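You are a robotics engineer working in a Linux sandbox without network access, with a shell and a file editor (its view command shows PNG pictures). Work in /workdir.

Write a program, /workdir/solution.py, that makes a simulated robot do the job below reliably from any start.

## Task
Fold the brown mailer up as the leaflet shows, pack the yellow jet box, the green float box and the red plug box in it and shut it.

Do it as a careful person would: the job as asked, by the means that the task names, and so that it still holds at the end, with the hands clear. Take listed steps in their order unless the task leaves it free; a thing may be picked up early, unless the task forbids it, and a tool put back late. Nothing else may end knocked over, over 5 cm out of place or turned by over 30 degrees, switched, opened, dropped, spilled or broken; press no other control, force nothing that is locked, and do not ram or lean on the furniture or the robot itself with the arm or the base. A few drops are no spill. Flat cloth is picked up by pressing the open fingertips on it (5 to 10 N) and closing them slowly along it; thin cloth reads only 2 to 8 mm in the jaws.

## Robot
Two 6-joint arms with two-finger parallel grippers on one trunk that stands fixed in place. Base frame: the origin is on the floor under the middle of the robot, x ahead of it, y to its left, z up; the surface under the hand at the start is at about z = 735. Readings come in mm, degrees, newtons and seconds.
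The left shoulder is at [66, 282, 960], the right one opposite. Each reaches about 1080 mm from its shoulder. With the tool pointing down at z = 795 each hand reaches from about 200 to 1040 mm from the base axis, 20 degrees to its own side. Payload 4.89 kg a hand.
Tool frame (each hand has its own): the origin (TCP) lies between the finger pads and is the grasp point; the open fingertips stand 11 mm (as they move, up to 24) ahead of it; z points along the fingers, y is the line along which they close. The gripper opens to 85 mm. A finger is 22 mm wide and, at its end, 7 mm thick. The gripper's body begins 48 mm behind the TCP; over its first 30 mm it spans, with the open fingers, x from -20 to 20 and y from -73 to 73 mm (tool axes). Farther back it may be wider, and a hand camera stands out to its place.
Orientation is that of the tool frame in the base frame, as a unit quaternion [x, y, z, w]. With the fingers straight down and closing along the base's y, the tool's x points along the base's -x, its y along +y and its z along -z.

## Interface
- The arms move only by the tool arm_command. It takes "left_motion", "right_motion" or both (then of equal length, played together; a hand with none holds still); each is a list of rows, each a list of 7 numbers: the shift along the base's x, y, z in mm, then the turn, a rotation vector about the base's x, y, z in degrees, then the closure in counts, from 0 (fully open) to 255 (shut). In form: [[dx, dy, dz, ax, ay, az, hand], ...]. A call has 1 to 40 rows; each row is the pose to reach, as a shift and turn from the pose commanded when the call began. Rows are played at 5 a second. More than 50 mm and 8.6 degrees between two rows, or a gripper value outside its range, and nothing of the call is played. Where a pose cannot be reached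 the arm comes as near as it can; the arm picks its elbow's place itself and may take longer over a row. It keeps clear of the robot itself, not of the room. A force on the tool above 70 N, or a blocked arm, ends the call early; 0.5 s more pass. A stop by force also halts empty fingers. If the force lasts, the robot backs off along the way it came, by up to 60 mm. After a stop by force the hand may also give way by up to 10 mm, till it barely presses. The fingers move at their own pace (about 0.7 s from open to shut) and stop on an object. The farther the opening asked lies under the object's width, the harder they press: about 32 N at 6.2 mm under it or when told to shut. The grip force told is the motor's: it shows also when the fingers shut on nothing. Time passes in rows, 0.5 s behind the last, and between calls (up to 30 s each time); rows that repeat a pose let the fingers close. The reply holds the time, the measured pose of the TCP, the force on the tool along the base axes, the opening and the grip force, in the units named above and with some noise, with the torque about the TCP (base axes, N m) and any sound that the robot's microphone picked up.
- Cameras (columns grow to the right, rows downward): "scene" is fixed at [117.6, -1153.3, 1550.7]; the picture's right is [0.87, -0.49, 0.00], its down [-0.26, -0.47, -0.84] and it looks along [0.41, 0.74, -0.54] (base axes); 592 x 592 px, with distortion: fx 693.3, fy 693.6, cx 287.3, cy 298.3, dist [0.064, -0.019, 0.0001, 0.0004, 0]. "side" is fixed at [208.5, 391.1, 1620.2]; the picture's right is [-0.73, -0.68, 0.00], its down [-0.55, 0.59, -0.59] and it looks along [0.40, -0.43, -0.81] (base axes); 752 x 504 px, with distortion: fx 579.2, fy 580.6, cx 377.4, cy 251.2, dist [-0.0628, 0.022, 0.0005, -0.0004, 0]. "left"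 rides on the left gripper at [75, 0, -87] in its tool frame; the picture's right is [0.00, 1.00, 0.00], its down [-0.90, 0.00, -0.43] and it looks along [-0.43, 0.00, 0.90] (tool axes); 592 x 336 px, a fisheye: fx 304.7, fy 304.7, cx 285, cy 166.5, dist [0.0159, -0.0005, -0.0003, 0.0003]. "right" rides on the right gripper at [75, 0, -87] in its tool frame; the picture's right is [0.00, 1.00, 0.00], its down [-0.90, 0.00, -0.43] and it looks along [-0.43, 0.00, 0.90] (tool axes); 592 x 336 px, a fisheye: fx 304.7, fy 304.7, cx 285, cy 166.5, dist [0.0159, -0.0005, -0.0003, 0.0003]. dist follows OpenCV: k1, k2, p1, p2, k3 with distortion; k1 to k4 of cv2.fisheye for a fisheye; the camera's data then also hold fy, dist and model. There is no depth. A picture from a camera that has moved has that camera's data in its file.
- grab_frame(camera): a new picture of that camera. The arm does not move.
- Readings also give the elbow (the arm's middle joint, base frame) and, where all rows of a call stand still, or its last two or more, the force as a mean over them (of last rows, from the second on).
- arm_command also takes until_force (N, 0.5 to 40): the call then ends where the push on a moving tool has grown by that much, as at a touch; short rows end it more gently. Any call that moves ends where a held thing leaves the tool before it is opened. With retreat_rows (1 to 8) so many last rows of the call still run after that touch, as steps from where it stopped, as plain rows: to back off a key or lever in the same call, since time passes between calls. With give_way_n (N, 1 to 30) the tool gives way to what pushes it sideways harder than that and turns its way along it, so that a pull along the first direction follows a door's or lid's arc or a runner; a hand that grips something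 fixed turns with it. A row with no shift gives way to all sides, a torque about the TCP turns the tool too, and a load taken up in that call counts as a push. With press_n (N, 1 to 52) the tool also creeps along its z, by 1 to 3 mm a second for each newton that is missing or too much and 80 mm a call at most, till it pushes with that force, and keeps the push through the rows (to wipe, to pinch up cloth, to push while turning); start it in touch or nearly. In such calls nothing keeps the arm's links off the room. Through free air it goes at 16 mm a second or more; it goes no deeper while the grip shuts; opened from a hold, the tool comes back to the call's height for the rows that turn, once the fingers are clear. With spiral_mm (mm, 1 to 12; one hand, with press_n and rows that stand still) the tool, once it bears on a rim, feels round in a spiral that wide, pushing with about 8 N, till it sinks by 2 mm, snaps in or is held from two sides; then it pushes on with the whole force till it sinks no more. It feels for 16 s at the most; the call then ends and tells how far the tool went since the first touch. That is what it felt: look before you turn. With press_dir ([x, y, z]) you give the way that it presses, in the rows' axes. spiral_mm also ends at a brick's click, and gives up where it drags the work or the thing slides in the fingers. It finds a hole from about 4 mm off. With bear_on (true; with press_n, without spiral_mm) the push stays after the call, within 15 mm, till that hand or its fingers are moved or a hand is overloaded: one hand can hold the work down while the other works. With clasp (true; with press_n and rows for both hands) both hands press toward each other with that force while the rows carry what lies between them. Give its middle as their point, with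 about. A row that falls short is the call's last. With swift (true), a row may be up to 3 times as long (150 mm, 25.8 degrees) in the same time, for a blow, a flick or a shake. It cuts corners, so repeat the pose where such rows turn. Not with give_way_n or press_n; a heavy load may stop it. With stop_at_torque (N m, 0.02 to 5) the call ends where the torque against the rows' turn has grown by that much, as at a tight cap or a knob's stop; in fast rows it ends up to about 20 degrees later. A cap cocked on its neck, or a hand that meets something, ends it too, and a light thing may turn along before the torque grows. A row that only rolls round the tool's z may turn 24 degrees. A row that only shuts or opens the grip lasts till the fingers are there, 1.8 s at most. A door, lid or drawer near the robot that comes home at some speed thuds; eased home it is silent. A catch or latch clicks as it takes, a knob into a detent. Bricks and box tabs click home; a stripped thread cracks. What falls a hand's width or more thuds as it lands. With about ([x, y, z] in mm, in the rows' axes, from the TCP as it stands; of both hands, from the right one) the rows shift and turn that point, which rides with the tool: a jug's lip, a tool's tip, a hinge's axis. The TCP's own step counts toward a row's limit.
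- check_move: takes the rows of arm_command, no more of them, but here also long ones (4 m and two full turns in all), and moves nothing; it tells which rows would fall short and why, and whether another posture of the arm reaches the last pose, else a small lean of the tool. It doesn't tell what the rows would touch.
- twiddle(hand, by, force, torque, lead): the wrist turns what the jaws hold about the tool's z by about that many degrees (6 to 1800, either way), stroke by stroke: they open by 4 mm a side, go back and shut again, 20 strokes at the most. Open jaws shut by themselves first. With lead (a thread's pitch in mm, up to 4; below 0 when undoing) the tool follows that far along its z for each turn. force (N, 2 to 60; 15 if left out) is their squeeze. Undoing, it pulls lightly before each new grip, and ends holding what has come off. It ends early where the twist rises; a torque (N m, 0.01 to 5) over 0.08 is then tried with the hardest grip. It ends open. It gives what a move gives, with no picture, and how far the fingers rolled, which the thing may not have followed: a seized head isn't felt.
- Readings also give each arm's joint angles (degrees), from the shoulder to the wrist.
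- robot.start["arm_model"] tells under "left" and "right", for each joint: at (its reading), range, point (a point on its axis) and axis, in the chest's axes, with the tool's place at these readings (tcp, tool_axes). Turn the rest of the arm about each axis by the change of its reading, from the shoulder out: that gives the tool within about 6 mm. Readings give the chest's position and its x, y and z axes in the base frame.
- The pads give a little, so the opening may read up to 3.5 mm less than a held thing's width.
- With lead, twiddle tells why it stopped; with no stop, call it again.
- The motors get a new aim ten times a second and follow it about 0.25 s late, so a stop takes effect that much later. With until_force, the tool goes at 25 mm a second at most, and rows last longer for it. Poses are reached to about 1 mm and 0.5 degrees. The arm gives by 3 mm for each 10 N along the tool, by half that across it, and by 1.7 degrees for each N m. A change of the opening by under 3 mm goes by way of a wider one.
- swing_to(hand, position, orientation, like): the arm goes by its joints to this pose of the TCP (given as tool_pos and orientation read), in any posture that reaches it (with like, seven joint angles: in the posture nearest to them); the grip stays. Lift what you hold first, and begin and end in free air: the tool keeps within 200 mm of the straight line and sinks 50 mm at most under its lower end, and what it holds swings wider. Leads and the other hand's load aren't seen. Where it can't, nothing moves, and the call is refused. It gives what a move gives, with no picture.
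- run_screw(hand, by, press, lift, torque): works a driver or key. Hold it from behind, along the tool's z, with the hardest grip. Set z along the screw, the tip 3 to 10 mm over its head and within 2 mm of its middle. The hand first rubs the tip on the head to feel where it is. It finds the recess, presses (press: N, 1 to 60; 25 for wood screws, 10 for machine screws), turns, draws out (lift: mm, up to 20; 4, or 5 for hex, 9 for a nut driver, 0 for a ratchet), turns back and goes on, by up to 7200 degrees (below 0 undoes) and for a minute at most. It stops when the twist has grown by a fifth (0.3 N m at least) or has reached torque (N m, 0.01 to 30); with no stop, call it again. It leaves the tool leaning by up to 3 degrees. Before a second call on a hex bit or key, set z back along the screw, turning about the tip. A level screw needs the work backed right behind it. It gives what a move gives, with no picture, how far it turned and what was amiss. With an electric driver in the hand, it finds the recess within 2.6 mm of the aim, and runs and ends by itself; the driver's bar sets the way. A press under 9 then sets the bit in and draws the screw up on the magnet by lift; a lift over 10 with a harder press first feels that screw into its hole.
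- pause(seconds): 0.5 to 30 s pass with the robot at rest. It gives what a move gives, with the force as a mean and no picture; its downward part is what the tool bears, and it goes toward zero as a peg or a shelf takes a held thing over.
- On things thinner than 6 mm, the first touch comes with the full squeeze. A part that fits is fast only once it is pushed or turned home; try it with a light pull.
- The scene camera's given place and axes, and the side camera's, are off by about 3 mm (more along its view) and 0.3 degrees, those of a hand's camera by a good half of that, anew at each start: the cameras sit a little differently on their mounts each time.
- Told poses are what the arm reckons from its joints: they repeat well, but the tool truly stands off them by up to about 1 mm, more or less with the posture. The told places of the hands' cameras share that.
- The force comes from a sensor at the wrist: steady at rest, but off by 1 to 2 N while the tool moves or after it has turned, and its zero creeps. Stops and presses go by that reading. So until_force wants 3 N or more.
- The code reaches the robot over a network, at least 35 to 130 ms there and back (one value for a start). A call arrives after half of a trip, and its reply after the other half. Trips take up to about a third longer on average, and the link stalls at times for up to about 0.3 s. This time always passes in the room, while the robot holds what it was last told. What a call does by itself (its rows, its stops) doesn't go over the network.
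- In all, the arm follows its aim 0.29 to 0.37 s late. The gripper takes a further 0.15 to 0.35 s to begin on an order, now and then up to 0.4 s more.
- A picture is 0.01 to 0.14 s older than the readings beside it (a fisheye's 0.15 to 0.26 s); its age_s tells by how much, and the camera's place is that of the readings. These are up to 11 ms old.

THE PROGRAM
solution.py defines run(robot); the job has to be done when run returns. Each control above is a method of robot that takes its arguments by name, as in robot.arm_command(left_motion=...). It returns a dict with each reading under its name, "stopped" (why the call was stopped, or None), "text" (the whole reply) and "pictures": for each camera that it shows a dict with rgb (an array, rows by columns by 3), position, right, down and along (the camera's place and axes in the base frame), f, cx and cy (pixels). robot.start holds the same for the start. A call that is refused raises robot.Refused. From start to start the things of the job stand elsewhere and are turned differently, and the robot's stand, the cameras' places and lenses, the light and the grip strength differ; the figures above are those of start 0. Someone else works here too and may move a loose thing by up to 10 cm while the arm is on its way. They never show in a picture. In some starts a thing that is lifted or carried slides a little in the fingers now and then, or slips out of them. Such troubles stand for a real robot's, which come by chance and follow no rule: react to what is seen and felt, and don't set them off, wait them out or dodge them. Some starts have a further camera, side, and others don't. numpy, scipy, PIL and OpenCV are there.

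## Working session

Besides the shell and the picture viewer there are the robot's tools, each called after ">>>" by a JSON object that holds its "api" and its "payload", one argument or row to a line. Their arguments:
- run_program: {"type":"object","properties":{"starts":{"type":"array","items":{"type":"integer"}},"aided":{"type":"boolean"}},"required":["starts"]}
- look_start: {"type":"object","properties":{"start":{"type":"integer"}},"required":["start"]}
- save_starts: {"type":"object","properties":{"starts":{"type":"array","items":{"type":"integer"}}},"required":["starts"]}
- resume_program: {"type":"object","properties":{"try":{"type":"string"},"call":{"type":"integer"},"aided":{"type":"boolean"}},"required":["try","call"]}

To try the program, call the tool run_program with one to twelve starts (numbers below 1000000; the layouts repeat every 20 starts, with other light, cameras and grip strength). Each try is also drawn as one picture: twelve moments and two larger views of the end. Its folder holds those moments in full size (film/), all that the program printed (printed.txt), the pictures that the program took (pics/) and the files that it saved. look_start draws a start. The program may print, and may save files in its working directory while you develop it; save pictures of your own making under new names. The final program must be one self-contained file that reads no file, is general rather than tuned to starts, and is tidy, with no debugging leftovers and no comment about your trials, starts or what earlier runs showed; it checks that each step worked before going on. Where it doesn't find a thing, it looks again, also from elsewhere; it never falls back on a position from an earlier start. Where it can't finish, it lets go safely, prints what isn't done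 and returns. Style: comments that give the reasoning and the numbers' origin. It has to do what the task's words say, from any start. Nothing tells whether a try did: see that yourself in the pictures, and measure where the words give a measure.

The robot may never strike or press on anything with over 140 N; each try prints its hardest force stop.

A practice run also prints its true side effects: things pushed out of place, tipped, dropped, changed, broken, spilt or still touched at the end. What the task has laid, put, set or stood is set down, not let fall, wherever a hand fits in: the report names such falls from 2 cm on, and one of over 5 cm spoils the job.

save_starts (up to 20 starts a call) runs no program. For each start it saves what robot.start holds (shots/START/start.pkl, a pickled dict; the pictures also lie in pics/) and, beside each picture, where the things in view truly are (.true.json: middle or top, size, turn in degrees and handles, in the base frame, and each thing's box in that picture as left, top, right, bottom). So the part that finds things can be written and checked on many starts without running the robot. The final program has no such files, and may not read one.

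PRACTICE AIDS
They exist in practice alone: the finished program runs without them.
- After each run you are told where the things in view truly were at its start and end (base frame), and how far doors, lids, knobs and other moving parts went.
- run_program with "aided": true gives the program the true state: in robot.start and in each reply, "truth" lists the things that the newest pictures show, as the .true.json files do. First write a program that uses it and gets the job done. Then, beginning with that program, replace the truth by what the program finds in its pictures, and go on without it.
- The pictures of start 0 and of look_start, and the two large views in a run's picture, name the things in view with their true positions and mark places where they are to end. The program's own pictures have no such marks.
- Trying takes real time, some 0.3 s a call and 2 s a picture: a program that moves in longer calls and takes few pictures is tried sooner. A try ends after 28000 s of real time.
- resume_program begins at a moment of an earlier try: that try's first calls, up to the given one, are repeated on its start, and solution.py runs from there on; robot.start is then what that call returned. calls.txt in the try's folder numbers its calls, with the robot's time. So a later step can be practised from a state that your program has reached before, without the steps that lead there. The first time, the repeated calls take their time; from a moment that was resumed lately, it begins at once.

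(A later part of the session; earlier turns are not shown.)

```bash
cd /workdir && ls && wc -l src/* && cat src/1_core.py
```

```text
__pycache__
bak
build.sh
cam.py
dev
dry.py
dry2.py
ed.py
kin.py
last.sh
mont.py
off.py
pics
pk.sh
runs
shots
solution.py
src
start0
sw.sh
t1.py
tr.py
v
vt1.py
  252 src/1_core.py
  247 src/2_vision.py
  736 src/3_job.py
   21 src/4_run.py
 1256 total
"""Fold the brown mailer, pack the three small boxes in it and shut it.

The order is the leaflet's: back and front wall up, the four ears in, the side walls
up and rolled over till their tabs click, then (once packed) wings, tuck and lid.
One hand always holds the card while the other folds, because the blank weighs far
less than its creases push back. A hinged model of the blank is fitted to the hand
cameras' pictures before each step, to aim it, and after it, to check it.

Units are mm, degrees and N. The mailer's own frame has its origin on the table under
the middle of its base: u points to the lid, v to the left, w up.
"""
import re
from collections import namedtuple
from contextlib import suppress
from functools import partial
from itertools import takewhile

import cv2
import numpy as np
from scipy import ndimage
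from scipy.spatial.transform import Rotation

LEFT, RIGHT = HANDS = 'left', 'right'
SIGN = {LEFT: 1, RIGHT: -1}
OTHER = {LEFT: RIGHT, RIGHT: LEFT}
U, V, W = np.eye(3)
TABLE_Z = 735.0     # from the robot's description
OPEN = 85.0


class Setback(Exception):
    """A step did not work out; the message says what was seen or felt."""


# ---------------------------------------------------------------- geometry

def sin(degrees):
    return np.sin(np.radians(degrees))


def cos(degrees):
    return np.cos(np.radians(degrees))


def wrap(degrees, period=360):
    return (degrees + period / 2) % period - period / 2


def turn(axis, degrees):
    return Rotation.from_rotvec(np.asarray(axis, float) * degrees, degrees=True).as_matrix()


def turn_between(start, end):
    return Rotation.from_matrix(end @ start.T).as_rotvec(degrees=True)


def tool(side=0, fwd=0, yaw=0):
    """Tool axes: fingers down and closing along v, turned by yaw, the wrist then leaning
    to the left by side and toward the robot by fwd."""
    return turn(V, -fwd) @ turn(U, -side) @ turn(W, yaw) @ np.diag([-1.0, 1.0, -1.0])


def tip_ahead(gap):
    """How far the fingertips stand ahead of the TCP: they swing on 57.5 mm links, from
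    11 mm when open to 24 mm when shut."""
    return np.sqrt(57.5 ** 2 - (gap / 2 - 5.6) ** 2) - 33.2


def tip_reach(axes, direction):
    """How far the corner of the shut fingertips (22 x 14 mm) stands out in a direction."""
    return 11 * abs(direction @ axes[:, 0]) + 7 * abs(direction @ axes[:, 1])


# The blank, measured in rectified hand-camera pictures. It hinges about its mid-plane.
CARD = 3.0
HALF = CARD / 2
BASE_U, BASE_V, WALL, LID, TUCK = 54.0, 88.2, 65.0, 104.5, 58.8
EAR_V, WING_V, RIDGE_V = 85.2, 77.3, 156.6      # creases of ears and wings, middle of a wall top
RIM = 68.0                                      # height of the folded walls
Panel = namedtuple('Panel', 'parent hinge axis outline')


def blank_panels():
    """The flat blank's panels, parents first; a positive angle folds toward the shut box."""
    def both_sides(points):
        return points + [(u, -v) for u, v in reversed(points)]

    panels = {
        'base': Panel(None, None, None, both_sides([(-54, 88.2), (54, 88.2)])),
        'front': Panel('base', (-54, 0), V, both_sides(
            [(-54, 85.2), (-119.2, 85.2), (-119.2, 10.5), (-110, 5)])),
        'back': Panel('base', (54, 0), -V, both_sides([(54, 85.2), (119, 85.2)])),
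        'lid': Panel('back', (119, 0), -V, both_sides([(119, 77.3), (223.5, 77.3)])),
        'tuck': Panel('lid', (223.5, 0), -V, both_sides(
            [(223.5, 72.5), (258, 72.5), (275, 65), (282.3, 48)]))}
    ear = [(57.3, 85.2), (117, 85.2), (115.5, 110), (101.4, 134.7), (61, 134.7), (57.3, 131)]
    wing = [(122, 77.3), (217, 77.3), (197.5, 133), (166, 133), (150, 122), (136, 110),
            (129, 99.5), (124, 89)]
    for side, s in SIGN.items():
        for name, parent, outline in (
                ('front ear', 'front', [(-u, v) for u, v in ear]),
                ('back ear', 'back', ear),
                ('wing', 'lid', wing),
                ('outer', 'base', [(-55.3, 88.2), (55.3, 88.2), (55.3, 153.2), (-55.3, 153.2)]),
                ('top', f'{side} outer', [(-51, 153.2), (51, 153.2), (51, 160), (-51, 160)]),
                ('inner', f'{side} top', [(-51, 160), (51, 160), (48, 223), (38.5, 223), (38.5, 226),
                                          (18.5, 226), (18.5, 223), (-18.5, 223), (-18.5, 226),
                                          (-38.5, 226), (-38.5, 223), (-48, 223)])):
            panels[f'{side} {name}'] = Panel(parent, (0, s * outline[0][1]), s * U,
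                                             [(u, s * v) for u, v in outline])
    return panels


def along_outline(outline, step):
    """Points about `step` apart round a polygon, and the direction of the edge at each."""
    corners = np.c_[outline, np.zeros(len(outline))]
    points, directions = [], []
    for a, b in zip(corners, np.roll(corners, -1, axis=0)):
        length = np.linalg.norm(b - a)
        count = int(np.ceil(length / step))
        points += list(np.linspace(a, b, count, endpoint=False))
        directions += [(b - a) / length] * count
    return np.array(points), np.array(directions)


PANELS = blank_panels()
CREASES = list(PANELS)[1:]      # each is named after the panel that hangs on it
EDGES = {name: along_outline(panel.outline, 6) for name, panel in PANELS.items()}
EDGE_PANEL = np.concatenate([[name] * len(points) for name, (points, _) in EDGES.items()])


def to_base(state, points):
    """Mailer frame to base frame. A state holds x, y, yaw and each crease's angle."""
    return np.asarray(points, float) @ turn(W, state['yaw']).T + [state['x'], state['y'], TABLE_Z]


def card_edges(state):
    """For every edge point of the folded model, in the base frame: where it is on the outer
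    face, where on the inner face, and the edge's direction."""
    placed, rows = {}, []
    for name, panel in PANELS.items():
        if panel.parent is None:
            axes, origin = turn(W, state['yaw']), to_base(state, [0, 0, 0])
        else:
            axes, origin = placed[panel.parent]
            fold, hinge = turn(panel.axis, state.get(name, 0)), np.array([*panel.hinge, HALF])
            axes, origin = axes @ fold, origin + axes @ (hinge - fold @ hinge)
        placed[name] = axes, origin
        points, directions = EDGES[name]
        outer = points @ axes.T + origin
        rows.append([outer, outer + CARD * axes[:, 2], directions @ axes.T])
    return np.concatenate(rows, axis=1)


# ---------------------------------------------------------------- motion

# A TCP pose with the fingers' opening; pace, if given, caps the mm per row on the way to it.
Pose = namedtuple('Pose', 'place axes gap pace', defaults=[None])


class Arms:
    """Plays paths of absolute poses and keeps track of the pose last commanded."""

    def __init__(self, robot):
        self.robot = robot
        self.reply = robot.start
        self.aim = {hand: self.measured(hand) for hand in HANDS}
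        self.clicks = 0

    def measured(self, hand):
        return Pose(np.array(self.reply[f'{hand}_tool_pos'], float),
                    Rotation.from_quat(self.reply[f'{hand}_orientation']).as_matrix(),
                    min(self.reply[f'{hand}_opening'], OPEN))

    def held_back(self, hand):
        """How far the tool stands off its aim. The arm gives about 0.4 mm per N, and unlike
        the force sensor this has no zero that drifts."""
        return self.measured(hand).place - self.aim[hand].place

    def settle(self, hand):
        """In free air a hand is within 1 mm of its aim; else track of the aim was lost in a stop."""
        if np.linalg.norm(self.held_back(hand)) > 1.2:
            self.aim[hand] = self.measured(hand)._replace(gap=self.aim[hand].gap)

    def _rows(self, paths, pace, swing):
        """Cuts the paths into rows, so that both hands pass their n-th poses together."""
        rows = {hand: [self.aim[hand]] for hand in paths}
        for index in range(max(map(len, paths.values()))):
            legs = {hand: (rows[hand][-1], path[min(index, len(path) - 1)])
                    for hand, path in paths.items()}
            count = max(max(np.linalg.norm(b.place - a.place) / (b.pace or pace),
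                            np.linalg.norm(turn_between(a.axes, b.axes)) / swing, 1)
                        for a, b in legs.values())
            for hand, (a, b) in legs.items():
                spin = turn_between(a.axes, b.axes)
                rows[hand] += [Pose(a.place + part * (b.place - a.place), turn(spin, part) @ a.axes, b.gap)
                               for part in np.linspace(0, 1, int(np.ceil(count)) + 1)[1:]]
        return {hand: hand_rows[1:] for hand, hand_rows in rows.items()}

    def _send(self, rows, options):
        """Plays the rows in one call and returns how many of them are done with. A row that is
        out of reach ends the call, and that hand's aim becomes the pose it got to."""
        motions = {f'{hand}_motion': [np.r_[row.place - self.aim[hand].place,
                                            turn_between(self.aim[hand].axes, row.axes),
                                            255 * (1 - np.clip(row.gap / OPEN, 0, 1))].tolist()
                                      for row in hand_rows] for hand, hand_rows in rows.items()}
        try:
            self.reply = self.robot.arm_command(**motions, **options)
        except self.robot.Refused as refusal:
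            raise Setback(f'a move was refused ({refusal})') from refusal
        text = self.reply['text']
        self.clicks += sum(line.count('click') for line in text.splitlines() if line.startswith('heard'))
        short = dict(re.findall(r'(left|right) hand out of reach.*?(\d+)', text))
        played = min(map(int, short.values()), default=max(map(len, rows.values())))
        self.aim.update({hand: hand_rows[played - 1] for hand, hand_rows in rows.items()})
        for hand in HANDS if self.reply['stopped'] else short:
            self.aim[hand] = self.measured(hand)._replace(gap=self.aim[hand].gap)
        return played

    def move(self, paths, pace=40, swing=8, dwell=0, laden=False, **options):
        """Runs {hand: pose or poses} at no more than pace mm and swing degrees a row, then stays
        for dwell rows. With until_force it returns whether it touched; else a stop is a Setback."""
        rows = self._rows({hand: path if isinstance(path, list) else [path]
                           for hand, path in paths.items()}, pace, swing)
        rows = {hand: hand_rows + hand_rows[-1:] * dwell for hand, hand_rows in rows.items()}
        for _ in range(25):
            before = dict(self.aim)
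            done = self._send({hand: hand_rows[:40] for hand, hand_rows in rows.items()}, options)
            stop = self.reply['stopped'] or ''
            if 'left the tool' in stop and not laden:
                # Card that gives way between the fingers is reported so too. Go on from the nearest
                # row and restore the holding hand's press.
                count = max(map(len, rows.values()))
                rows = {hand: rows.get(hand, [before[hand]] * count) for hand in HANDS}
                done = np.argmin(np.sum([[np.linalg.norm(row.place - self.aim[hand].place)
                                          + 200 * np.linalg.norm(row.axes - self.aim[hand].axes)
                                          for row in rows[hand][:40]] for hand in HANDS], axis=0))
            elif 'force' in stop and 'until_force' in options:
                return True
            elif stop:
                raise Setback(stop)
            rows = {hand: hand_rows[done:] for hand, hand_rows in rows.items()}
            if not any(rows.values()):
                return False
            rows = self._rows(rows, 45, 8.3)
        raise Setback('a move kept being cut short')

    def pinch(self, hand):
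        """Shuts the fingers where they are and returns what they then measure."""
        self.move({hand: self.aim[hand]._replace(gap=0)})
        return self.measured(hand).gap
```

```bash
cd /workdir && cat src/2_vision.py
```

```text
# ---------------------------------------------------------------- vision

ITEMS = {'red plug box': (85, 22, 22), 'yellow jet box': (70, 45, 17), 'green float box': (60, 50, 24)}
# log(red / blue) over the table's own is about 0.5 on card and 0.1 on grey or white.
CARD_WARMTH = 0.28
# A plan of everything the arms can reach, in cells of 5 mm: rows run along x, columns along y.
CELL = 5.0
PLAN = np.stack(np.meshgrid(np.arange(150, 1200, CELL), np.arange(-900, 900, CELL), [TABLE_Z],
                            indexing='ij'), axis=-1)[:, :, 0]


def sample(image, pixels):
    """Bilinear values of an image at (column, row) pixels of any shape; 0 outside."""
    return ndimage.map_coordinates(image.astype(np.float32), [pixels[..., 1], pixels[..., 0]], order=1)


def plan_cells(points):
    """(column, row) in the plan of base-frame points."""
    return ((np.asarray(points)[..., :2] - PLAN[0, 0, :2]) / CELL)[..., ::-1]


def largest_part(mask):
    labels, count = ndimage.label(mask)
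    return labels == 1 + np.argmax(np.bincount(labels.ravel())[1:]) if count else mask


class View:
    """One picture with its camera, and its pixels sorted by colour."""

    def __init__(self, camera, picture, table_colour=None):
        self.camera, self.picture = camera, picture
        self.rgb = cv2.GaussianBlur(np.asarray(picture['rgb'], np.float32), (0, 0), 0.7)
        log = np.log(self.rgb + 4)
        colour = np.dstack([log[..., 0] - log[..., 1], log[..., 2] - log[..., 1], log.max(axis=2)])
        # Each camera has its own cast and gain, so colours count from the green table's.
        self.table_colour = self._table_colour(colour) if table_colour is None else table_colour
        red, blue, light = np.moveaxis(colour - self.table_colour, 2, 0)
        self.warmth = red - blue
        lit = light > -1.1                      # darker than that are the black hands
        self.table = lit & (abs(red) < 0.1) & (abs(blue) < 0.1)
        self.card = lit & (self.warmth > CARD_WARMTH) & (red < 0.55) & (blue > -0.5)
        self.mailer = largest_part(self.card)   # not its drawings on the leaflet
        self.white = (light > 0.25) & (red > 0.1) & (self.warmth < CARD_WARMTH)
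        self.backdrop = self.table | ((light > -0.4) & (self.warmth < CARD_WARMTH))
        self.item = {'red plug box': lit & (red > 0.65) & (blue > -0.35),
                     'yellow jet box': lit & (blue < -0.55) & (red > 0.2) & (red < 0.6),
                     'green float box': lit & (red < -0.16) & (blue < -0.08)}

    def _table_colour(self, colour):
        """The commonest colour among the greener half of what lies ahead of the robot."""
        pixels = self.project(PLAN[(abs(PLAN[..., 0] - 680) < 200) & (abs(PLAN[..., 1]) < 500)])
        seen = np.stack([sample(colour[..., k], pixels) for k in range(3)], axis=1)
        seen = seen[seen[:, 2] > 4.2]
        seen = seen[seen[:, 1] < np.median(seen[:, 1]) + 0.12]      # not the bluish floor
        seen = seen[seen[:, 0] <= np.percentile(seen[:, 0], 5) + 0.1]
        return np.median(seen, axis=0)

    def project(self, points, state=None):
        """Pixels of base-frame points. A state may hold this camera's error on its mount."""
        picture = self.picture
        mount = np.array([(state or {}).get((self.camera, k), 0.0) for k in range(6)])
        axes = np.array([picture['right'], picture['down'], picture['along']])
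        local = ((points - np.array(picture['position'])) @ axes.T - mount[:3]) @ turn(mount[3:], 1)
        across, ahead = local[..., :2], local[..., 2:]
        radius = np.maximum(np.linalg.norm(across, axis=-1, keepdims=True), 1e-9)
        k = picture.get('dist', [0] * 5)
        if picture.get('model') == 'fisheye':
            r = np.arctan2(radius, ahead)
            bent = r * np.polyval([k[3], k[2], k[1], k[0], 1], r * r)
        else:   # the tangential terms stay under a fifth of a pixel
            r = radius / np.maximum(ahead, 1e-3)
            bent = r * np.polyval([k[4], k[1], k[0], 1], np.minimum(r * r, 1.5))
        return (across / radius * bent * [picture['f'], picture.get('fy', picture['f'])]
                + [picture['cx'], picture['cy']])

    def silhouette(self, outer, inner):
        """The model's mask, from the pixels of its edge points on either face."""
        mask = np.zeros(self.card.shape, np.uint8)
        for pixels in (outer, (outer + inner) / 2, inner):
            for name in PANELS:
                cv2.fillPoly(mask, [np.round(pixels[EDGE_PANEL == name] * 8).astype(np.int32)], 1, shift=3)
        return cv2.morphologyEx(mask, cv2.MORPH_CLOSE, np.ones((3, 3), np.uint8))

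    def match_outline(self, state, edges, reach):
        """Pairs the model's silhouette with the card's outline, up to `reach` pixels across it.
        Returns the faces and numbers of the paired edge points, their normals and pixels found."""
        outer, inner, ahead = self.project(np.array([edges[0], edges[1], edges[0] + edges[2]]), state)
        mask = self.silhouette(outer, inner)
        normal = (ahead - outer)[:, ::-1] * [1, -1]
        normal /= np.linalg.norm(normal, axis=1, keepdims=True) + 1e-9
        index, normal = np.tile(np.arange(len(outer)), 2), np.r_[normal, -normal]
        face = (np.sum((inner - outer)[index] * normal, axis=1) > 0).astype(int)
        start = np.array([outer, inner])[face, index]
        behind, *beyond = (sample(mask, start + k * normal) for k in (-4, 2, 5))
        keep = (behind > 0.9) & (sum(beyond) < 0.3)
        face, index, normal, start = face[keep], index[keep], normal[keep], start[keep]

        steps = np.arange(-reach - 2, reach + 4)
        line = start[:, None] + steps[:, None] * normal[:, None]
        over = sample(self.warmth, line) - CARD_WARMTH
        here, after = over[:, 2:-3], over[:, 3:-2]
        crossing = ((here > 0) & (after <= 0) & (sample(self.card, line)[:, :-5] > 0.9)
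                    & (sample(self.backdrop, line)[:, 5:] > 0.9))
        offsets = np.where(crossing, steps[2:-3] + here / np.maximum(here - after, 1e-6), np.inf)
        offset = np.take_along_axis(offsets, abs(offsets).argmin(axis=1)[:, None], axis=1)
        keep = np.isfinite(offset[:, 0])
        return face[keep], index[keep], normal[keep], start[keep] + offset[keep] * normal[keep]

    def mismatch(self, state):
        """Pixels where the model and the picture plainly differ, and the model's pixels of card."""
        mask = self.silhouette(*self.project(card_edges(state)[:2], state))
        inside, outside = (cv2.distanceTransform(m, cv2.DIST_L2, 3) for m in (mask, 1 - mask))
        wrong = (self.table & (inside > 2)) | (self.mailer & (outside > 2) & (outside < 60))
        return wrong.sum(), (self.mailer & (inside > 0)).sum()


def misfit(views, state):
    """The share of the mailer's picture area that the model gets wrong."""
    wrong, right = np.sum([view.mismatch(state) for view in views], axis=0)
    return (wrong + 1) / (wrong + right + 1)


def fit_outline(views, state, doubt, reaches=(24, 24, 12, 12, 6, 3, 3)):
    """Gauss-Newton fit of the model's silhouette to the views. `doubt` names the free entries
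    of the state, each with how far off it may well be."""
    state, keys = dict(state), list(doubt)
    prior = np.array([state.get(key, 0.0) for key in keys], float)
    values, stiffness = prior.copy(), np.array([doubt[key] for key in keys], float) ** -2
    for reach in reaches:
        state.update(zip(keys, values))
        nudged = [state] + [{**state, key: state[key] + 0.05} for key in keys]
        edges = [card_edges(each) for each in nudged]
        errors = []
        for view in views:
            face, index, normal, found = view.match_outline(state, edges[0], reach)
            errors.append([np.sum((view.project(points[face, index], each) - found) * normal, axis=1)
                           for each, points in zip(nudged, edges)])
        errors = np.concatenate(errors, axis=1)
        slopes = (errors[1:] - errors[0]) / 0.05
        weighted = slopes * 0.5 / (1 + (errors[0] / (reach / 4)) ** 2) ** 2     # outliers fade
        values -= np.linalg.solve(weighted @ slopes.T + np.diag(stiffness),
                                  weighted @ errors[0] + stiffness * (values - prior))
    state.update(zip(keys, values))
    return state


def fit_mailer(views, state, expected):
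    """The mailer's pose and angles. Each crease in `expected` starts from that angle, unless
    another one plainly suits the pictures better."""
    def tried_out(guess):
        for crease in expected:
            rival = min(({**guess, crease: angle} for angle in range(-30, 121, 15)), key=wrong)
            guess = rival if wrong(rival) < wrong(guess) - 0.004 else guess
        return guess

    wrong, start = partial(misfit, views), {**state, **expected}
    doubt = {'x': 10, 'y': 10, 'yaw': 5, **{crease: 5 for crease in CREASES}}
    state = fit_outline(views, start, doubt)
    if wrong(state) > 0.1:      # far off: a fold failed, or the whole mailer was moved
        moved = min(({**start, 'x': start['x'] + x, 'y': start['y'] + y, 'yaw': start['yaw'] + yaw}
                     for x in range(-120, 121, 24) for y in range(-120, 121, 24) for yaw in (-18, 0, 18)),
                    key=wrong)
        state = min([state] + [fit_outline(views, guess, doubt) for guess in (tried_out(start), moved)],
                    key=wrong)
    state = fit_outline(views, tried_out(state), doubt, (12, 6, 3, 3))
    if wrong(state) > 0.2:
        raise Setback('the mailer does not look as it should')
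    return state


def plan_votes(views, kind, height=0):
    """For each cell of the plan, how many views show `kind(view)` there at that height."""
    return sum(sample(kind(view), view.project(PLAN + height * W)) for view in views)


def footprint(state):
    """The cells of the plan that the mailer covers."""
    cells, mask = plan_cells(card_edges(state)[0]), np.zeros(PLAN.shape[:2], np.uint8)
    for name in PANELS:
        cv2.fillPoly(mask, [np.round(cells[EDGE_PANEL == name]).astype(np.int32)], 1)
    return mask > 0


def find_blank(views):
    """The flat blank's rough pose anywhere on the table: card inside its outline, none round it."""
    card, table = plan_votes(views, lambda v: v.card), plan_votes(views, lambda v: v.table)
    evidence = ((card - table) / np.maximum(card + table, 1)).astype(np.float32)
    half, found = 64, []        # cells: the blank reaches 286 mm from its origin
    for yaw in range(-180, 180, 4):
        shape = footprint({'x': PLAN[half, 0, 0], 'y': PLAN[0, half, 1], 'yaw': yaw})
        shape = shape[:2 * half + 1, :2 * half + 1]
        score = cv2.filter2D(evidence, -1, 2.0 * shape - ndimage.binary_dilation(shape, iterations=5),
                             borderType=cv2.BORDER_CONSTANT)
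        found.append((score.max(), *PLAN[np.unravel_index(score.argmax(), score.shape)][:2], yaw))
    return dict(zip(('x', 'y', 'yaw'), max(found)[1:]))


def find_table(views, state):
    """The table top's and the leaflet's cells in the plan. The leaflet stands where some view
    shows white paper and none shows the table."""
    bare = ndimage.binary_opening(plan_votes(views, lambda v: v.table) > 0.6, np.ones((3, 3)))
    blank = ndimage.binary_dilation(footprint(state), iterations=2)
    bare &= largest_part(bare | blank)
    rows, columns = (np.flatnonzero(bare.sum(axis=axis) > least) for axis, least in ((1, 40), (0, 12)))
    if not len(rows) or not len(columns):
        raise Setback('the table top was not seen')
    table = np.zeros_like(bare)
    table[rows[0]:rows[-1] + 1, columns[0]:columns[-1] + 1] = True
    paper = ndimage.binary_closing(plan_votes(views, lambda v: v.white) > 0.6, np.ones((15, 15)))
    return table, largest_part(ndimage.binary_opening(table & paper & ~bare & ~blank, np.ones((9, 9))))


def spot_item(views, name, table):
    """Roughly where on the table a small box's colour is thickest, or None."""
    length, width, height = ITEMS[name]
    votes = ndimage.gaussian_filter(plan_votes(views, lambda v: v.item[name], 0.7 * height) * table, 4)
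    return PLAN[np.unravel_index(votes.argmax(), votes.shape)][:2] if votes.max() > 0.15 else None


def fit_item(view, state, name, near, floor):
    """(x, y, yaw) of a small box within 45 mm of `near` and `floor` above the table, or None. Its
    top is a rectangle of known size, filled by its colour or by glare, with an edge on each side."""
    *size, height = ITEMS[name]
    filled = np.maximum(view.item[name], 0.45 * view.white)

    def best_at(centre, yaw, span, step):
        along, across = (np.arange(-side / 2 - span, side / 2 + span, step) for side in size)
        axes, foot = turn(W, yaw), np.array([*centre, TABLE_Z + floor])
        points = along[:, None, None] * axes[:, 0] + across[:, None] * axes[:, 1] + foot + height * W
        pixels = view.project(points, state).astype(np.float32)
        flat = np.log(cv2.remap(view.rgb, pixels, None, cv2.INTER_LINEAR, borderMode=cv2.BORDER_REPLICATE) + 10)
        camera = (view.picture['position'] - foot) @ axes
        fill = ndimage.uniform_filter(sample(filled, pixels), [int(side / step) for side in size])
        score = fill
        for axis in (0, 1):
            edge = np.minimum(np.linalg.norm(np.gradient(flat, axis=axis), axis=2) / step, 0.3)
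            edge = ndimage.uniform_filter1d(edge, int(0.85 * size[1 - axis] / step), axis=1 - axis)
            for way in (-1, 1):     # on a side that faces the camera, the outline is its foot
                out = size[axis] / 2 + max(way * camera[axis] - size[axis] / 2, 0) * height / camera[2]
                score = score * np.sqrt(abs(ndimage.shift(edge, -np.eye(2)[axis] * way * out / step, order=1)))
        best = np.unravel_index(score.argmax(), score.shape)
        return score[best], fill[best], *points[best][:2], yaw

    _, _, x, y, yaw = max(best_at(near, yaw, 60, 1.5) for yaw in range(-90, 90, 5))
    score, fill, *pose = max(best_at((x, y), yaw + more, 25, 0.6) for more in range(-4, 5))
    return np.array(pose) if fill > 0.3 and score > 0.002 else None
```

```bash
cd /workdir && sed -n 1,380p src/3_job.py
```

```text
# ---------------------------------------------------------------- hands and eyes

SHUT_TIP = (0, 0, tip_ahead(0))
ABOVE_ALL = 300     # fingertips this high clear the leaflet (265) and the upright lid (230)


def frame(x, y, yaw=0):
    return {'x': x, 'y': y, 'yaw': yaw}


def pad(gap, side):
    """The end of the inner face of the finger on the tool's +y or -y side."""
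    return 0, side * gap / 2, tip_ahead(gap)


class Bench:
    """The robot, and what it knows of the table, the mailer and the small boxes."""

    def __init__(self, robot):
        self.robot, self.arms = robot, Arms(robot)
        self.move = self.arms.move
        self.colours = {camera: View(camera, picture).table_colour
                        for camera, picture in robot.start['pictures'].items()}
        self.state = {}
        self.table = self.leaflet = None    # their cells in the plan
        self.spots = {}                     # roughly where each small box lies
        self.views = []                     # the latest look at the mailer
        self.holder = RIGHT                 # the hand that lets go last
        self.locked = set()                 # the side walls whose tabs have clicked
        self.packed = set()                 # the small boxes that were set down inside
        self.attempt = 0                    # of the current step

    def pose(self, point, axes, gap=0, at=SHUT_TIP, pace=None, within=None):
        """The pose with the tool's point `at` on a point of the mailer's frame, or of another."""
        within = within or self.state
        axes = turn(W, within['yaw']) @ axes
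        return Pose(to_base(within, point) - axes @ at, axes, gap, pace)

    def lifted(self, hand, by, gap=None):
        aim = self.arms.aim[hand]
        return Pose(aim.place + by * W, aim.axes, aim.gap if gap is None else gap)

    def overhead(self, hand):
        return self.lifted(hand, max(TABLE_Z + ABOVE_ALL + SHUT_TIP[2] - self.arms.aim[hand].place[2], 0))

    def home(self, hand):
        """Beside the mailer and clear of its flaps, with all of it in the hand's camera."""
        return self.pose([-10, SIGN[hand] * 195, 185], tool(SIGN[hand] * 18), OPEN)

    def near_hand(self):
        """It reaches beyond the mailer best, while the other has more room in front of it."""
        return LEFT if self.state['y'] > 0 else RIGHT

    def view(self, camera):
        return View(camera, self.robot.grab_frame(camera=camera)['pictures'][camera], self.colours[camera])

    def views_from(self, paths):
        """The hands' pictures from the ends of these paths; two rows let the picture catch up."""
        self.move(paths, dwell=2)
        for hand in paths:
            self.arms.settle(hand)
        return [self.view(hand) for hand in paths]

    def look(self, expected, poses=None):
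        """Takes both hands home, or to these poses, and fits the model to what they see."""
        self.views = self.views_from(poses or {hand: self.home(hand) for hand in HANDS})
        self.state = fit_mailer(self.views, self.state, expected)

    def spot(self, name, views):
        """Notes where the views show a small box. False if they don't."""
        spot = spot_item(views, name, self.table)
        if spot is not None:
            self.spots[name] = spot
        return spot is not None

    def beside_mailer(self, name):
        """A small box's (u, v)."""
        return (self.spots[name] - [self.state['x'], self.state['y']]) @ turn(W, self.state['yaw'])[:2, :2]

    def require(self, crease, least, most):
        if not least <= self.state[crease] <= most:
            raise Setback(f'the {crease} crease stands at {self.state[crease]:.0f} degrees')

    def pinch_card(self, hand, what):
        if not 1.5 < self.arms.pinch(hand) < 5:
            raise Setback(f'the fingers measure {self.arms.measured(hand).gap:.1f} mm, not {what}')

    def let_go(self):
        """Frees the folding hand before the holding one, or a loaded flap would flick the blank away."""
        for hand in (OTHER[self.holder], self.holder):
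            now = self.arms.measured(hand)
            if self.arms.aim[hand].gap == 0 and now.gap > 15:       # a held box is set down first
                self.move({hand: self.lifted(hand, TABLE_Z + 20 - now.place[2])}, pace=5, until_force=6)
            free = self.arms.measured(hand)._replace(gap=min(now.gap + 20, OPEN))
            self.move({hand: free}, dwell=2)
            with suppress(Setback):     # it may be at the end of its reach
                self.move({hand: free._replace(place=free.place - 60 * free.axes[:, 2])}, pace=15)
                self.move({hand: self.overhead(hand)})
        if self.state:
            square = {**self.state, 'yaw': 0}
            self.move({hand: self.pose([-10, s * 215, ABOVE_ALL], tool(), OPEN, within=square)
                       for hand, s in SIGN.items()})


def landing(b, point, axes, depth=12, gap=0, within=None):
    """A path that sets the fingertips on flat card and aims `depth` into it. The arm gives
    3 mm for each 10 N; faster than 4 mm a row it would strike with over 70 N."""
    corner = tip_reach(axes, W) if gap == 0 else 11 * abs(axes[2, 0])
    return [b.pose([*point, CARD + corner + above], axes, gap, pad(gap, 0), pace, within)
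            for above, pace in ((45, None), (14, None), (4, 6), (-depth, 4))]


# ---------------------------------------------------------------- the small boxes

def scan_table(b):
    """Pictures of the whole table from above, from farther out on each new attempt."""
    b.move({hand: b.overhead(hand) for hand in HANDS})
    return [view for x in (700, 450) for view in b.views_from(
        {hand: b.pose([x, s * (230 + 70 * (b.attempt % 3)), 370], tool(), OPEN, within=frame(0, 0))
         for hand, s in SIGN.items()})]


def aim_at_item(b, hand, name, gap):
    """Hovers over a small box, then turned with it and just above it, until two looks agree on its
    frame: it may be moved while the hand is on its way."""
    item, low = frame(*b.spots[name]), False
    for _ in range(6):
        hover = b.arms.aim[hand] if low else b.pose([0, 0, 130], tool(), OPEN, within=item)
        view, = b.views_from({hand: hover})
        found = fit_item(view, b.state, name, b.spots[name], 0) if b.spot(name, [view]) else None
        if found is None:
            item, low = frame(*b.spots[name]), False
            continue
        moved = np.linalg.norm(found[:2] - [item['x'], item['y']])
        item = frame(*found[:2], item['yaw'] + wrap(found[2] - item['yaw'], 180))
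        if low and moved < 8:
            return item
        b.move({hand: carrying(b, name, [0, 0, 70], item, gap)})
        low = not b.move({hand: carrying(b, name, [0, 0, 30], item, gap)}, pace=5, until_force=8)
    raise Setback(f'the {name} is not where it was last seen')


def carrying(b, name, point, within=None, gap=0, pace=None):
    """The pose that holds a small box by its top 16 mm, with the middle of its bottom at `point`."""
    _, width, height = ITEMS[name]
    return b.pose(point, tool(), gap, (0, 0, tip_ahead(width) + max(4, height - 16)), pace, within)


def holds(b, hand, name):
    """The pads give, so a held box may read up to 3.5 mm narrower than it is."""
    return -4.5 < b.arms.measured(hand).gap - ITEMS[name][1] < 3


def grip(b, hand, name, item, floor, gap):
    """Grips a small box across its width, where it lies `floor` above the table."""
    down = [carrying(b, name, [0, 0, floor + w], item, gap) for w in (25, 0)]
    if b.move({hand: down}, pace=5, until_force=8):
        raise Setback(f'the fingers met something on their way round the {name}')
    b.arms.pinch(hand)
    if not holds(b, hand, name):
        raise Setback(f'the fingers measure {b.arms.measured(hand).gap:.1f} mm, not the {name}')


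def pick(b, hand, name):
    """Finds and grips a small box on the table and returns the frame where it lies."""
    gap = ITEMS[name][1] + 30
    item = aim_at_item(b, hand, name, gap)
    grip(b, hand, name, item, 0, gap)
    return item


def set_down(b, hand, name, point, within=None):
    """Lowers the held box till it bears at `point` and frees it. False if it bears so much
    higher that the lid would not shut over it."""
    if not holds(b, hand, name):
        raise Setback(f'the {name} slipped out of the fingers')
    rest = carrying(b, name, point, within)
    b.move({hand: rest._replace(place=rest.place - 3 * W)}, pace=4, laden=True, until_force=6)
    if b.arms.measured(hand).place[2] > rest.place[2] + WALL - point[2] - ITEMS[name][2]:
        return False
    b.move({hand: b.lifted(hand, 0, ITEMS[name][1] + 7)}, dwell=1)
    b.move({hand: b.lifted(hand, 90 - point[2])}, pace=25)
    return True


def hand_for(b, name):
    return LEFT if b.spots[name][1] > b.state['y'] else RIGHT


def room_round(cells):
    return CELL * ndimage.distance_transform_edt(~cells)


def park(b, name, room):
    """Moves a small box to the nearest place with room for it and for the open fingers."""
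    hand = hand_for(b, name)
    reach = np.linalg.norm(PLAN[..., :2] - [66, SIGN[hand] * 282], axis=2)      # from the shoulder
    free = (room > 100) & (room_round(~b.table) > 85) & (room_round(b.leaflet) > 85) & (reach < 810)
    for other, spot in b.spots.items():
        free &= (other == name) | (np.linalg.norm(PLAN[..., :2] - spot, axis=2) > 115)
    if not free.any():
        raise Setback(f'there is no free place for the {name}')
    places = PLAN[free][:, :2]
    place = places[np.linalg.norm(places - b.spots[name], axis=1).argmin()]
    b.move({OTHER[hand]: b.pose([500, -SIGN[hand] * 280, ABOVE_ALL], tool(), OPEN, within=frame(0, 0)),
            hand: b.pose([*b.spots[name], ABOVE_ALL], tool(), OPEN, within=frame(0, 0))})
    item = pick(b, hand, name)
    b.move({hand: [carrying(b, name, [0, 0, 35], within) for within in (item, frame(*place))]}, pace=25, laden=True)
    if not set_down(b, hand, name, [0, 0, 0], frame(*place)):
        raise Setback(f'something lies under the {name}')
    b.spots[name] = place
    b.move({hand: b.overhead(hand)})


# ---------------------------------------------------------------- laying the blank ready

MIDDLE = 45     # u of the middle of the smallest circle round the blank; its radius is 245


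def survey(b):
    views = scan_table(b)
    b.state = fit_outline(views, find_blank(views), frame(30, 30, 10))
    if misfit(views, b.state) > 0.15:
        raise Setback('the flat blank was not found')
    b.table, b.leaflet = find_table(views, b.state)
    for name in ITEMS:
        if not b.spot(name, views):
            raise Setback(f'the {name} was not found')


def drag_path(b):
    """Frames of the blank's middle on its way to the folding place: lid away from the robot, front
    wall over the table's edge, and a hand's room beside the leaflet. While it is still turned
    it keeps farther from both, by its circle's radius."""
    table = PLAN[b.table]
    edge, beside = table[:, 0].min(), PLAN[b.leaflet][:, 1].max(initial=table[:, 1].mean() - 200)
    yaw = wrap(b.state['yaw'])
    # On a far table the work is kept nearer to its edge and to the left shoulder, within reach.
    inset = np.interp(edge, [380, 560], [102, 80])
    aside = np.clip(np.interp(edge, [420, 530], [-100, 120]) - beside, 225, 320)
    turning = [(edge + np.interp(abs(a), [0, 60], [MIDDLE + inset, 235]),
                beside + np.interp(abs(a), [0, 60], [aside, max(aside, 275)]), a)
               for a in np.linspace(yaw, 0, int(abs(yaw) / 3) + 2)]
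    shifting = np.linspace([*to_base(b.state, MIDDLE * U)[:2], yaw], turning[0], 20, endpoint=False)
    return [frame(*row) for row in (*shifting, *turning)]


def blank_at(middle, aside=0):
    return frame(*to_base(middle, [-MIDDLE, aside, 0])[:2], middle['yaw'])


def drag(b, path):
    """Slides the blank along the path under two fingertips, one on the base and one on the lid.
    It follows by half to three quarters, so a stroke ends before a finger slips onto a crease."""
    yaw = path[0]['yaw']
    points = {hand: [(171 if (yaw > 0) == (hand == LEFT) else 0) - MIDDLE, s * 35 * cos(yaw), 0]
              for hand, s in SIGN.items()}
    stroke = list(takewhile(lambda middle: all(
        np.linalg.norm(to_base(middle, point) - to_base(path[0], point)) < 80 for point in points.values()), path))
    presses = {hand: [landing(b, [0, 0], tool(s * 15, 8), 4,
                              within=frame(*to_base(middle, points[hand])[:2], (middle['yaw'] - yaw) / 2))
                      for middle in stroke] for hand, s in SIGN.items()}
    b.move({hand: presses[hand][0] for hand in HANDS})
    b.move({hand: [presses[hand][k][-1] for k in (len(stroke) * 3 // 4, -1)] for hand in HANDS}, pace=10, dwell=1)
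    b.move({hand: b.lifted(hand, 40) for hand in HANDS}, pace=20)


def lay_ready(b):
    """Drags the blank to the folding place, first parking the small boxes that it would meet or
    that lie where the hands will work low, up to 45 mm beyond the side flaps."""
    survey(b)
    for _ in range(25):
        path = drag_path(b)
        if np.linalg.norm(to_base(path[0], 0 * U) - to_base(path[-1], 0 * U)) < 10 and abs(path[0]['yaw']) < 3:
            return calibrate(b)
        swept = [blank_at(middle) for middle in path] + [blank_at(path[-1], v) for v in (-45, 45)]
        room = room_round(np.any([footprint(state) for state in swept], axis=0))
        in_the_way = [name for name, spot in b.spots.items() if sample(room, plan_cells([spot])) < 65]
        for name in in_the_way:
            park(b, name, room)
        if not in_the_way:
            drag(b, path)
        over = frame(*np.mean([[middle['x'], middle['y']] for middle in path], axis=0))
        views = b.views_from({hand: b.pose([-20, s * 140, ABOVE_ALL], tool(s * 5), OPEN, within=over)
                              for hand, s in SIGN.items()})
        b.state = fit_outline(views, find_blank(views), frame(30, 30, 10))
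        for name in ITEMS:
            b.spot(name, views)
    raise Setback('the blank does not follow the fingers')


def calibrate(b):
    """Finds each hand camera's error on its mount (stated as about 1.5 mm and 0.2 degrees): it
    turns with the wrist, while the blank lies still."""
    views = [view for yaw, u, height in ((80, -20, 240), (-90, 20, 150)) for view in b.views_from(
        {hand: b.pose([u, s * 160, height], tool(s * 5, 0, s * yaw), OPEN) for hand, s in SIGN.items()})]
    views += b.views_from({hand: b.home(hand) for hand in HANDS})
    mounts = {(hand, k): 1.5 if k < 3 else 0.2 for hand in HANDS for k in range(6)}
    b.state = fit_outline(views, b.state, {**frame(10, 10, 3), 'front': 2, **mounts})
    if max(misfit([view], b.state) for view in views) > 0.1:
        raise Setback('the blank did not lie still')


# ---------------------------------------------------------------- holding the mailer

def hold_side_flap(b):
    """Two spread fingertips on a flat side flap, out of the way of the walls' swing."""
    s = SIGN[b.holder]
    return landing(b, [0, s * 172], tool(s * 25, 0, -s * 90), gap=65)


def hold_front_wall(b, hand):
    """Pinches the standing front wall near its end and presses it onto the table with about 12 N."""
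    s, b.holder = SIGN[hand], hand
    b.move({hand: [b.pose([-BASE_U, s * 48, w], tool(s * 12, 0, -s * 90), 30, pace=pace)
                   for w, pace in ((100, None), (42, 20))]})
    b.pinch_card(hand, 'the front wall')
    b.move({hand: b.lifted(hand, -4)}, pace=2)


def free_front_wall(b, hand):
    for by, gap in ((4, 0), (0, 30), (55, 30)):
        b.move({hand: b.lifted(hand, by, gap)})


def hold_ridge(b, hand):
    """Two spread fingertips press a finished side wall down with about 20 N."""
    s, b.holder = SIGN[hand], hand
    b.move({hand: [b.pose([-6, s * 84, w], tool(s * 22, 0, -s * 90), 55, (-11, 0, tip_ahead(55)), pace)
                   for w, pace in ((115, None), (RIM + 10, 20), (RIM - 7, 4))]})


def lift_spread(b, hand):
    """Spread fingertips leave while opening; else they would drag the card along."""
    b.move({hand: b.lifted(hand, 50, b.arms.aim[hand].gap + 12)}, pace=25)


def over_lid(b, hand):
    """A path from home round the wing to above the upright lid, the open jaws across it."""
    s = SIGN[hand]
    return [b.pose([u, s * v, w], tool(0, 0, -s * yaw), OPEN)
            for u, v, w, yaw in ((-10, 170, 240, 45), (40, 110, 255, 90), (64, 0, 250, 90))]


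# ---------------------------------------------------------------- folding
# A crease keeps about 0.6 of what it was bent beyond 10 degrees, a little more if it is held
# there. So what has to stand square by itself is bent to about 160 degrees.

def on_wall(end, angle, radius, v, behind=HALF):
    """A point behind the back (end = 1) or front (-1) wall raised by an angle."""
    return np.array([end * (BASE_U + radius * cos(angle) + behind * sin(angle)), v,
                     HALF + radius * sin(angle) - behind * cos(angle)])


def raise_back_wall(b):
    """No finger fits under flat card, but a pad pushed 4 mm against the tuck's edge lifts it by
    friction. The tuck is then pinched and draws lid and back wall up behind it, taut."""
    if b.state.get('back', 0) > 50:
        return
    if b.attempt:
        lay_ready(b)
    hand, hinge = b.near_hand(), BASE_U + WALL + LID
    s, b.holder = SIGN[hand], OTHER[hand]

    def finger(u, w, fwd=0, gap=76):        # the far one; leaning back lifts the near one off the card
        return b.pose([u, 0, w], tool(0, fwd, -s * 90), gap, pad(gap, s))

    def edge(angle, radius, fwd=-4.5, under=0):
        return finger(hinge + radius * cos(angle) + 1.4 * sin(angle),
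                      HALF + radius * sin(angle) - 1.4 * cos(angle) - under, fwd)

    def held(angle, radius):
        tuck = np.interp(angle, [90, 140], [90, 125])
        return b.pose(on_wall(1, angle, radius, 0, 0) + 33 * np.array([cos(tuck), 0, sin(tuck)]),
                      tool(0, tuck - 90, -s * 90))

    pushed = TUCK - 4.3 - b.attempt / 2
    b.move({hand: [finger(290, 60, -4.5), finger(288, 8, -4.5), edge(0, 65)],
            b.holder: landing(b, [-24, -s * 35], tool(-s * 25, 42))})
```

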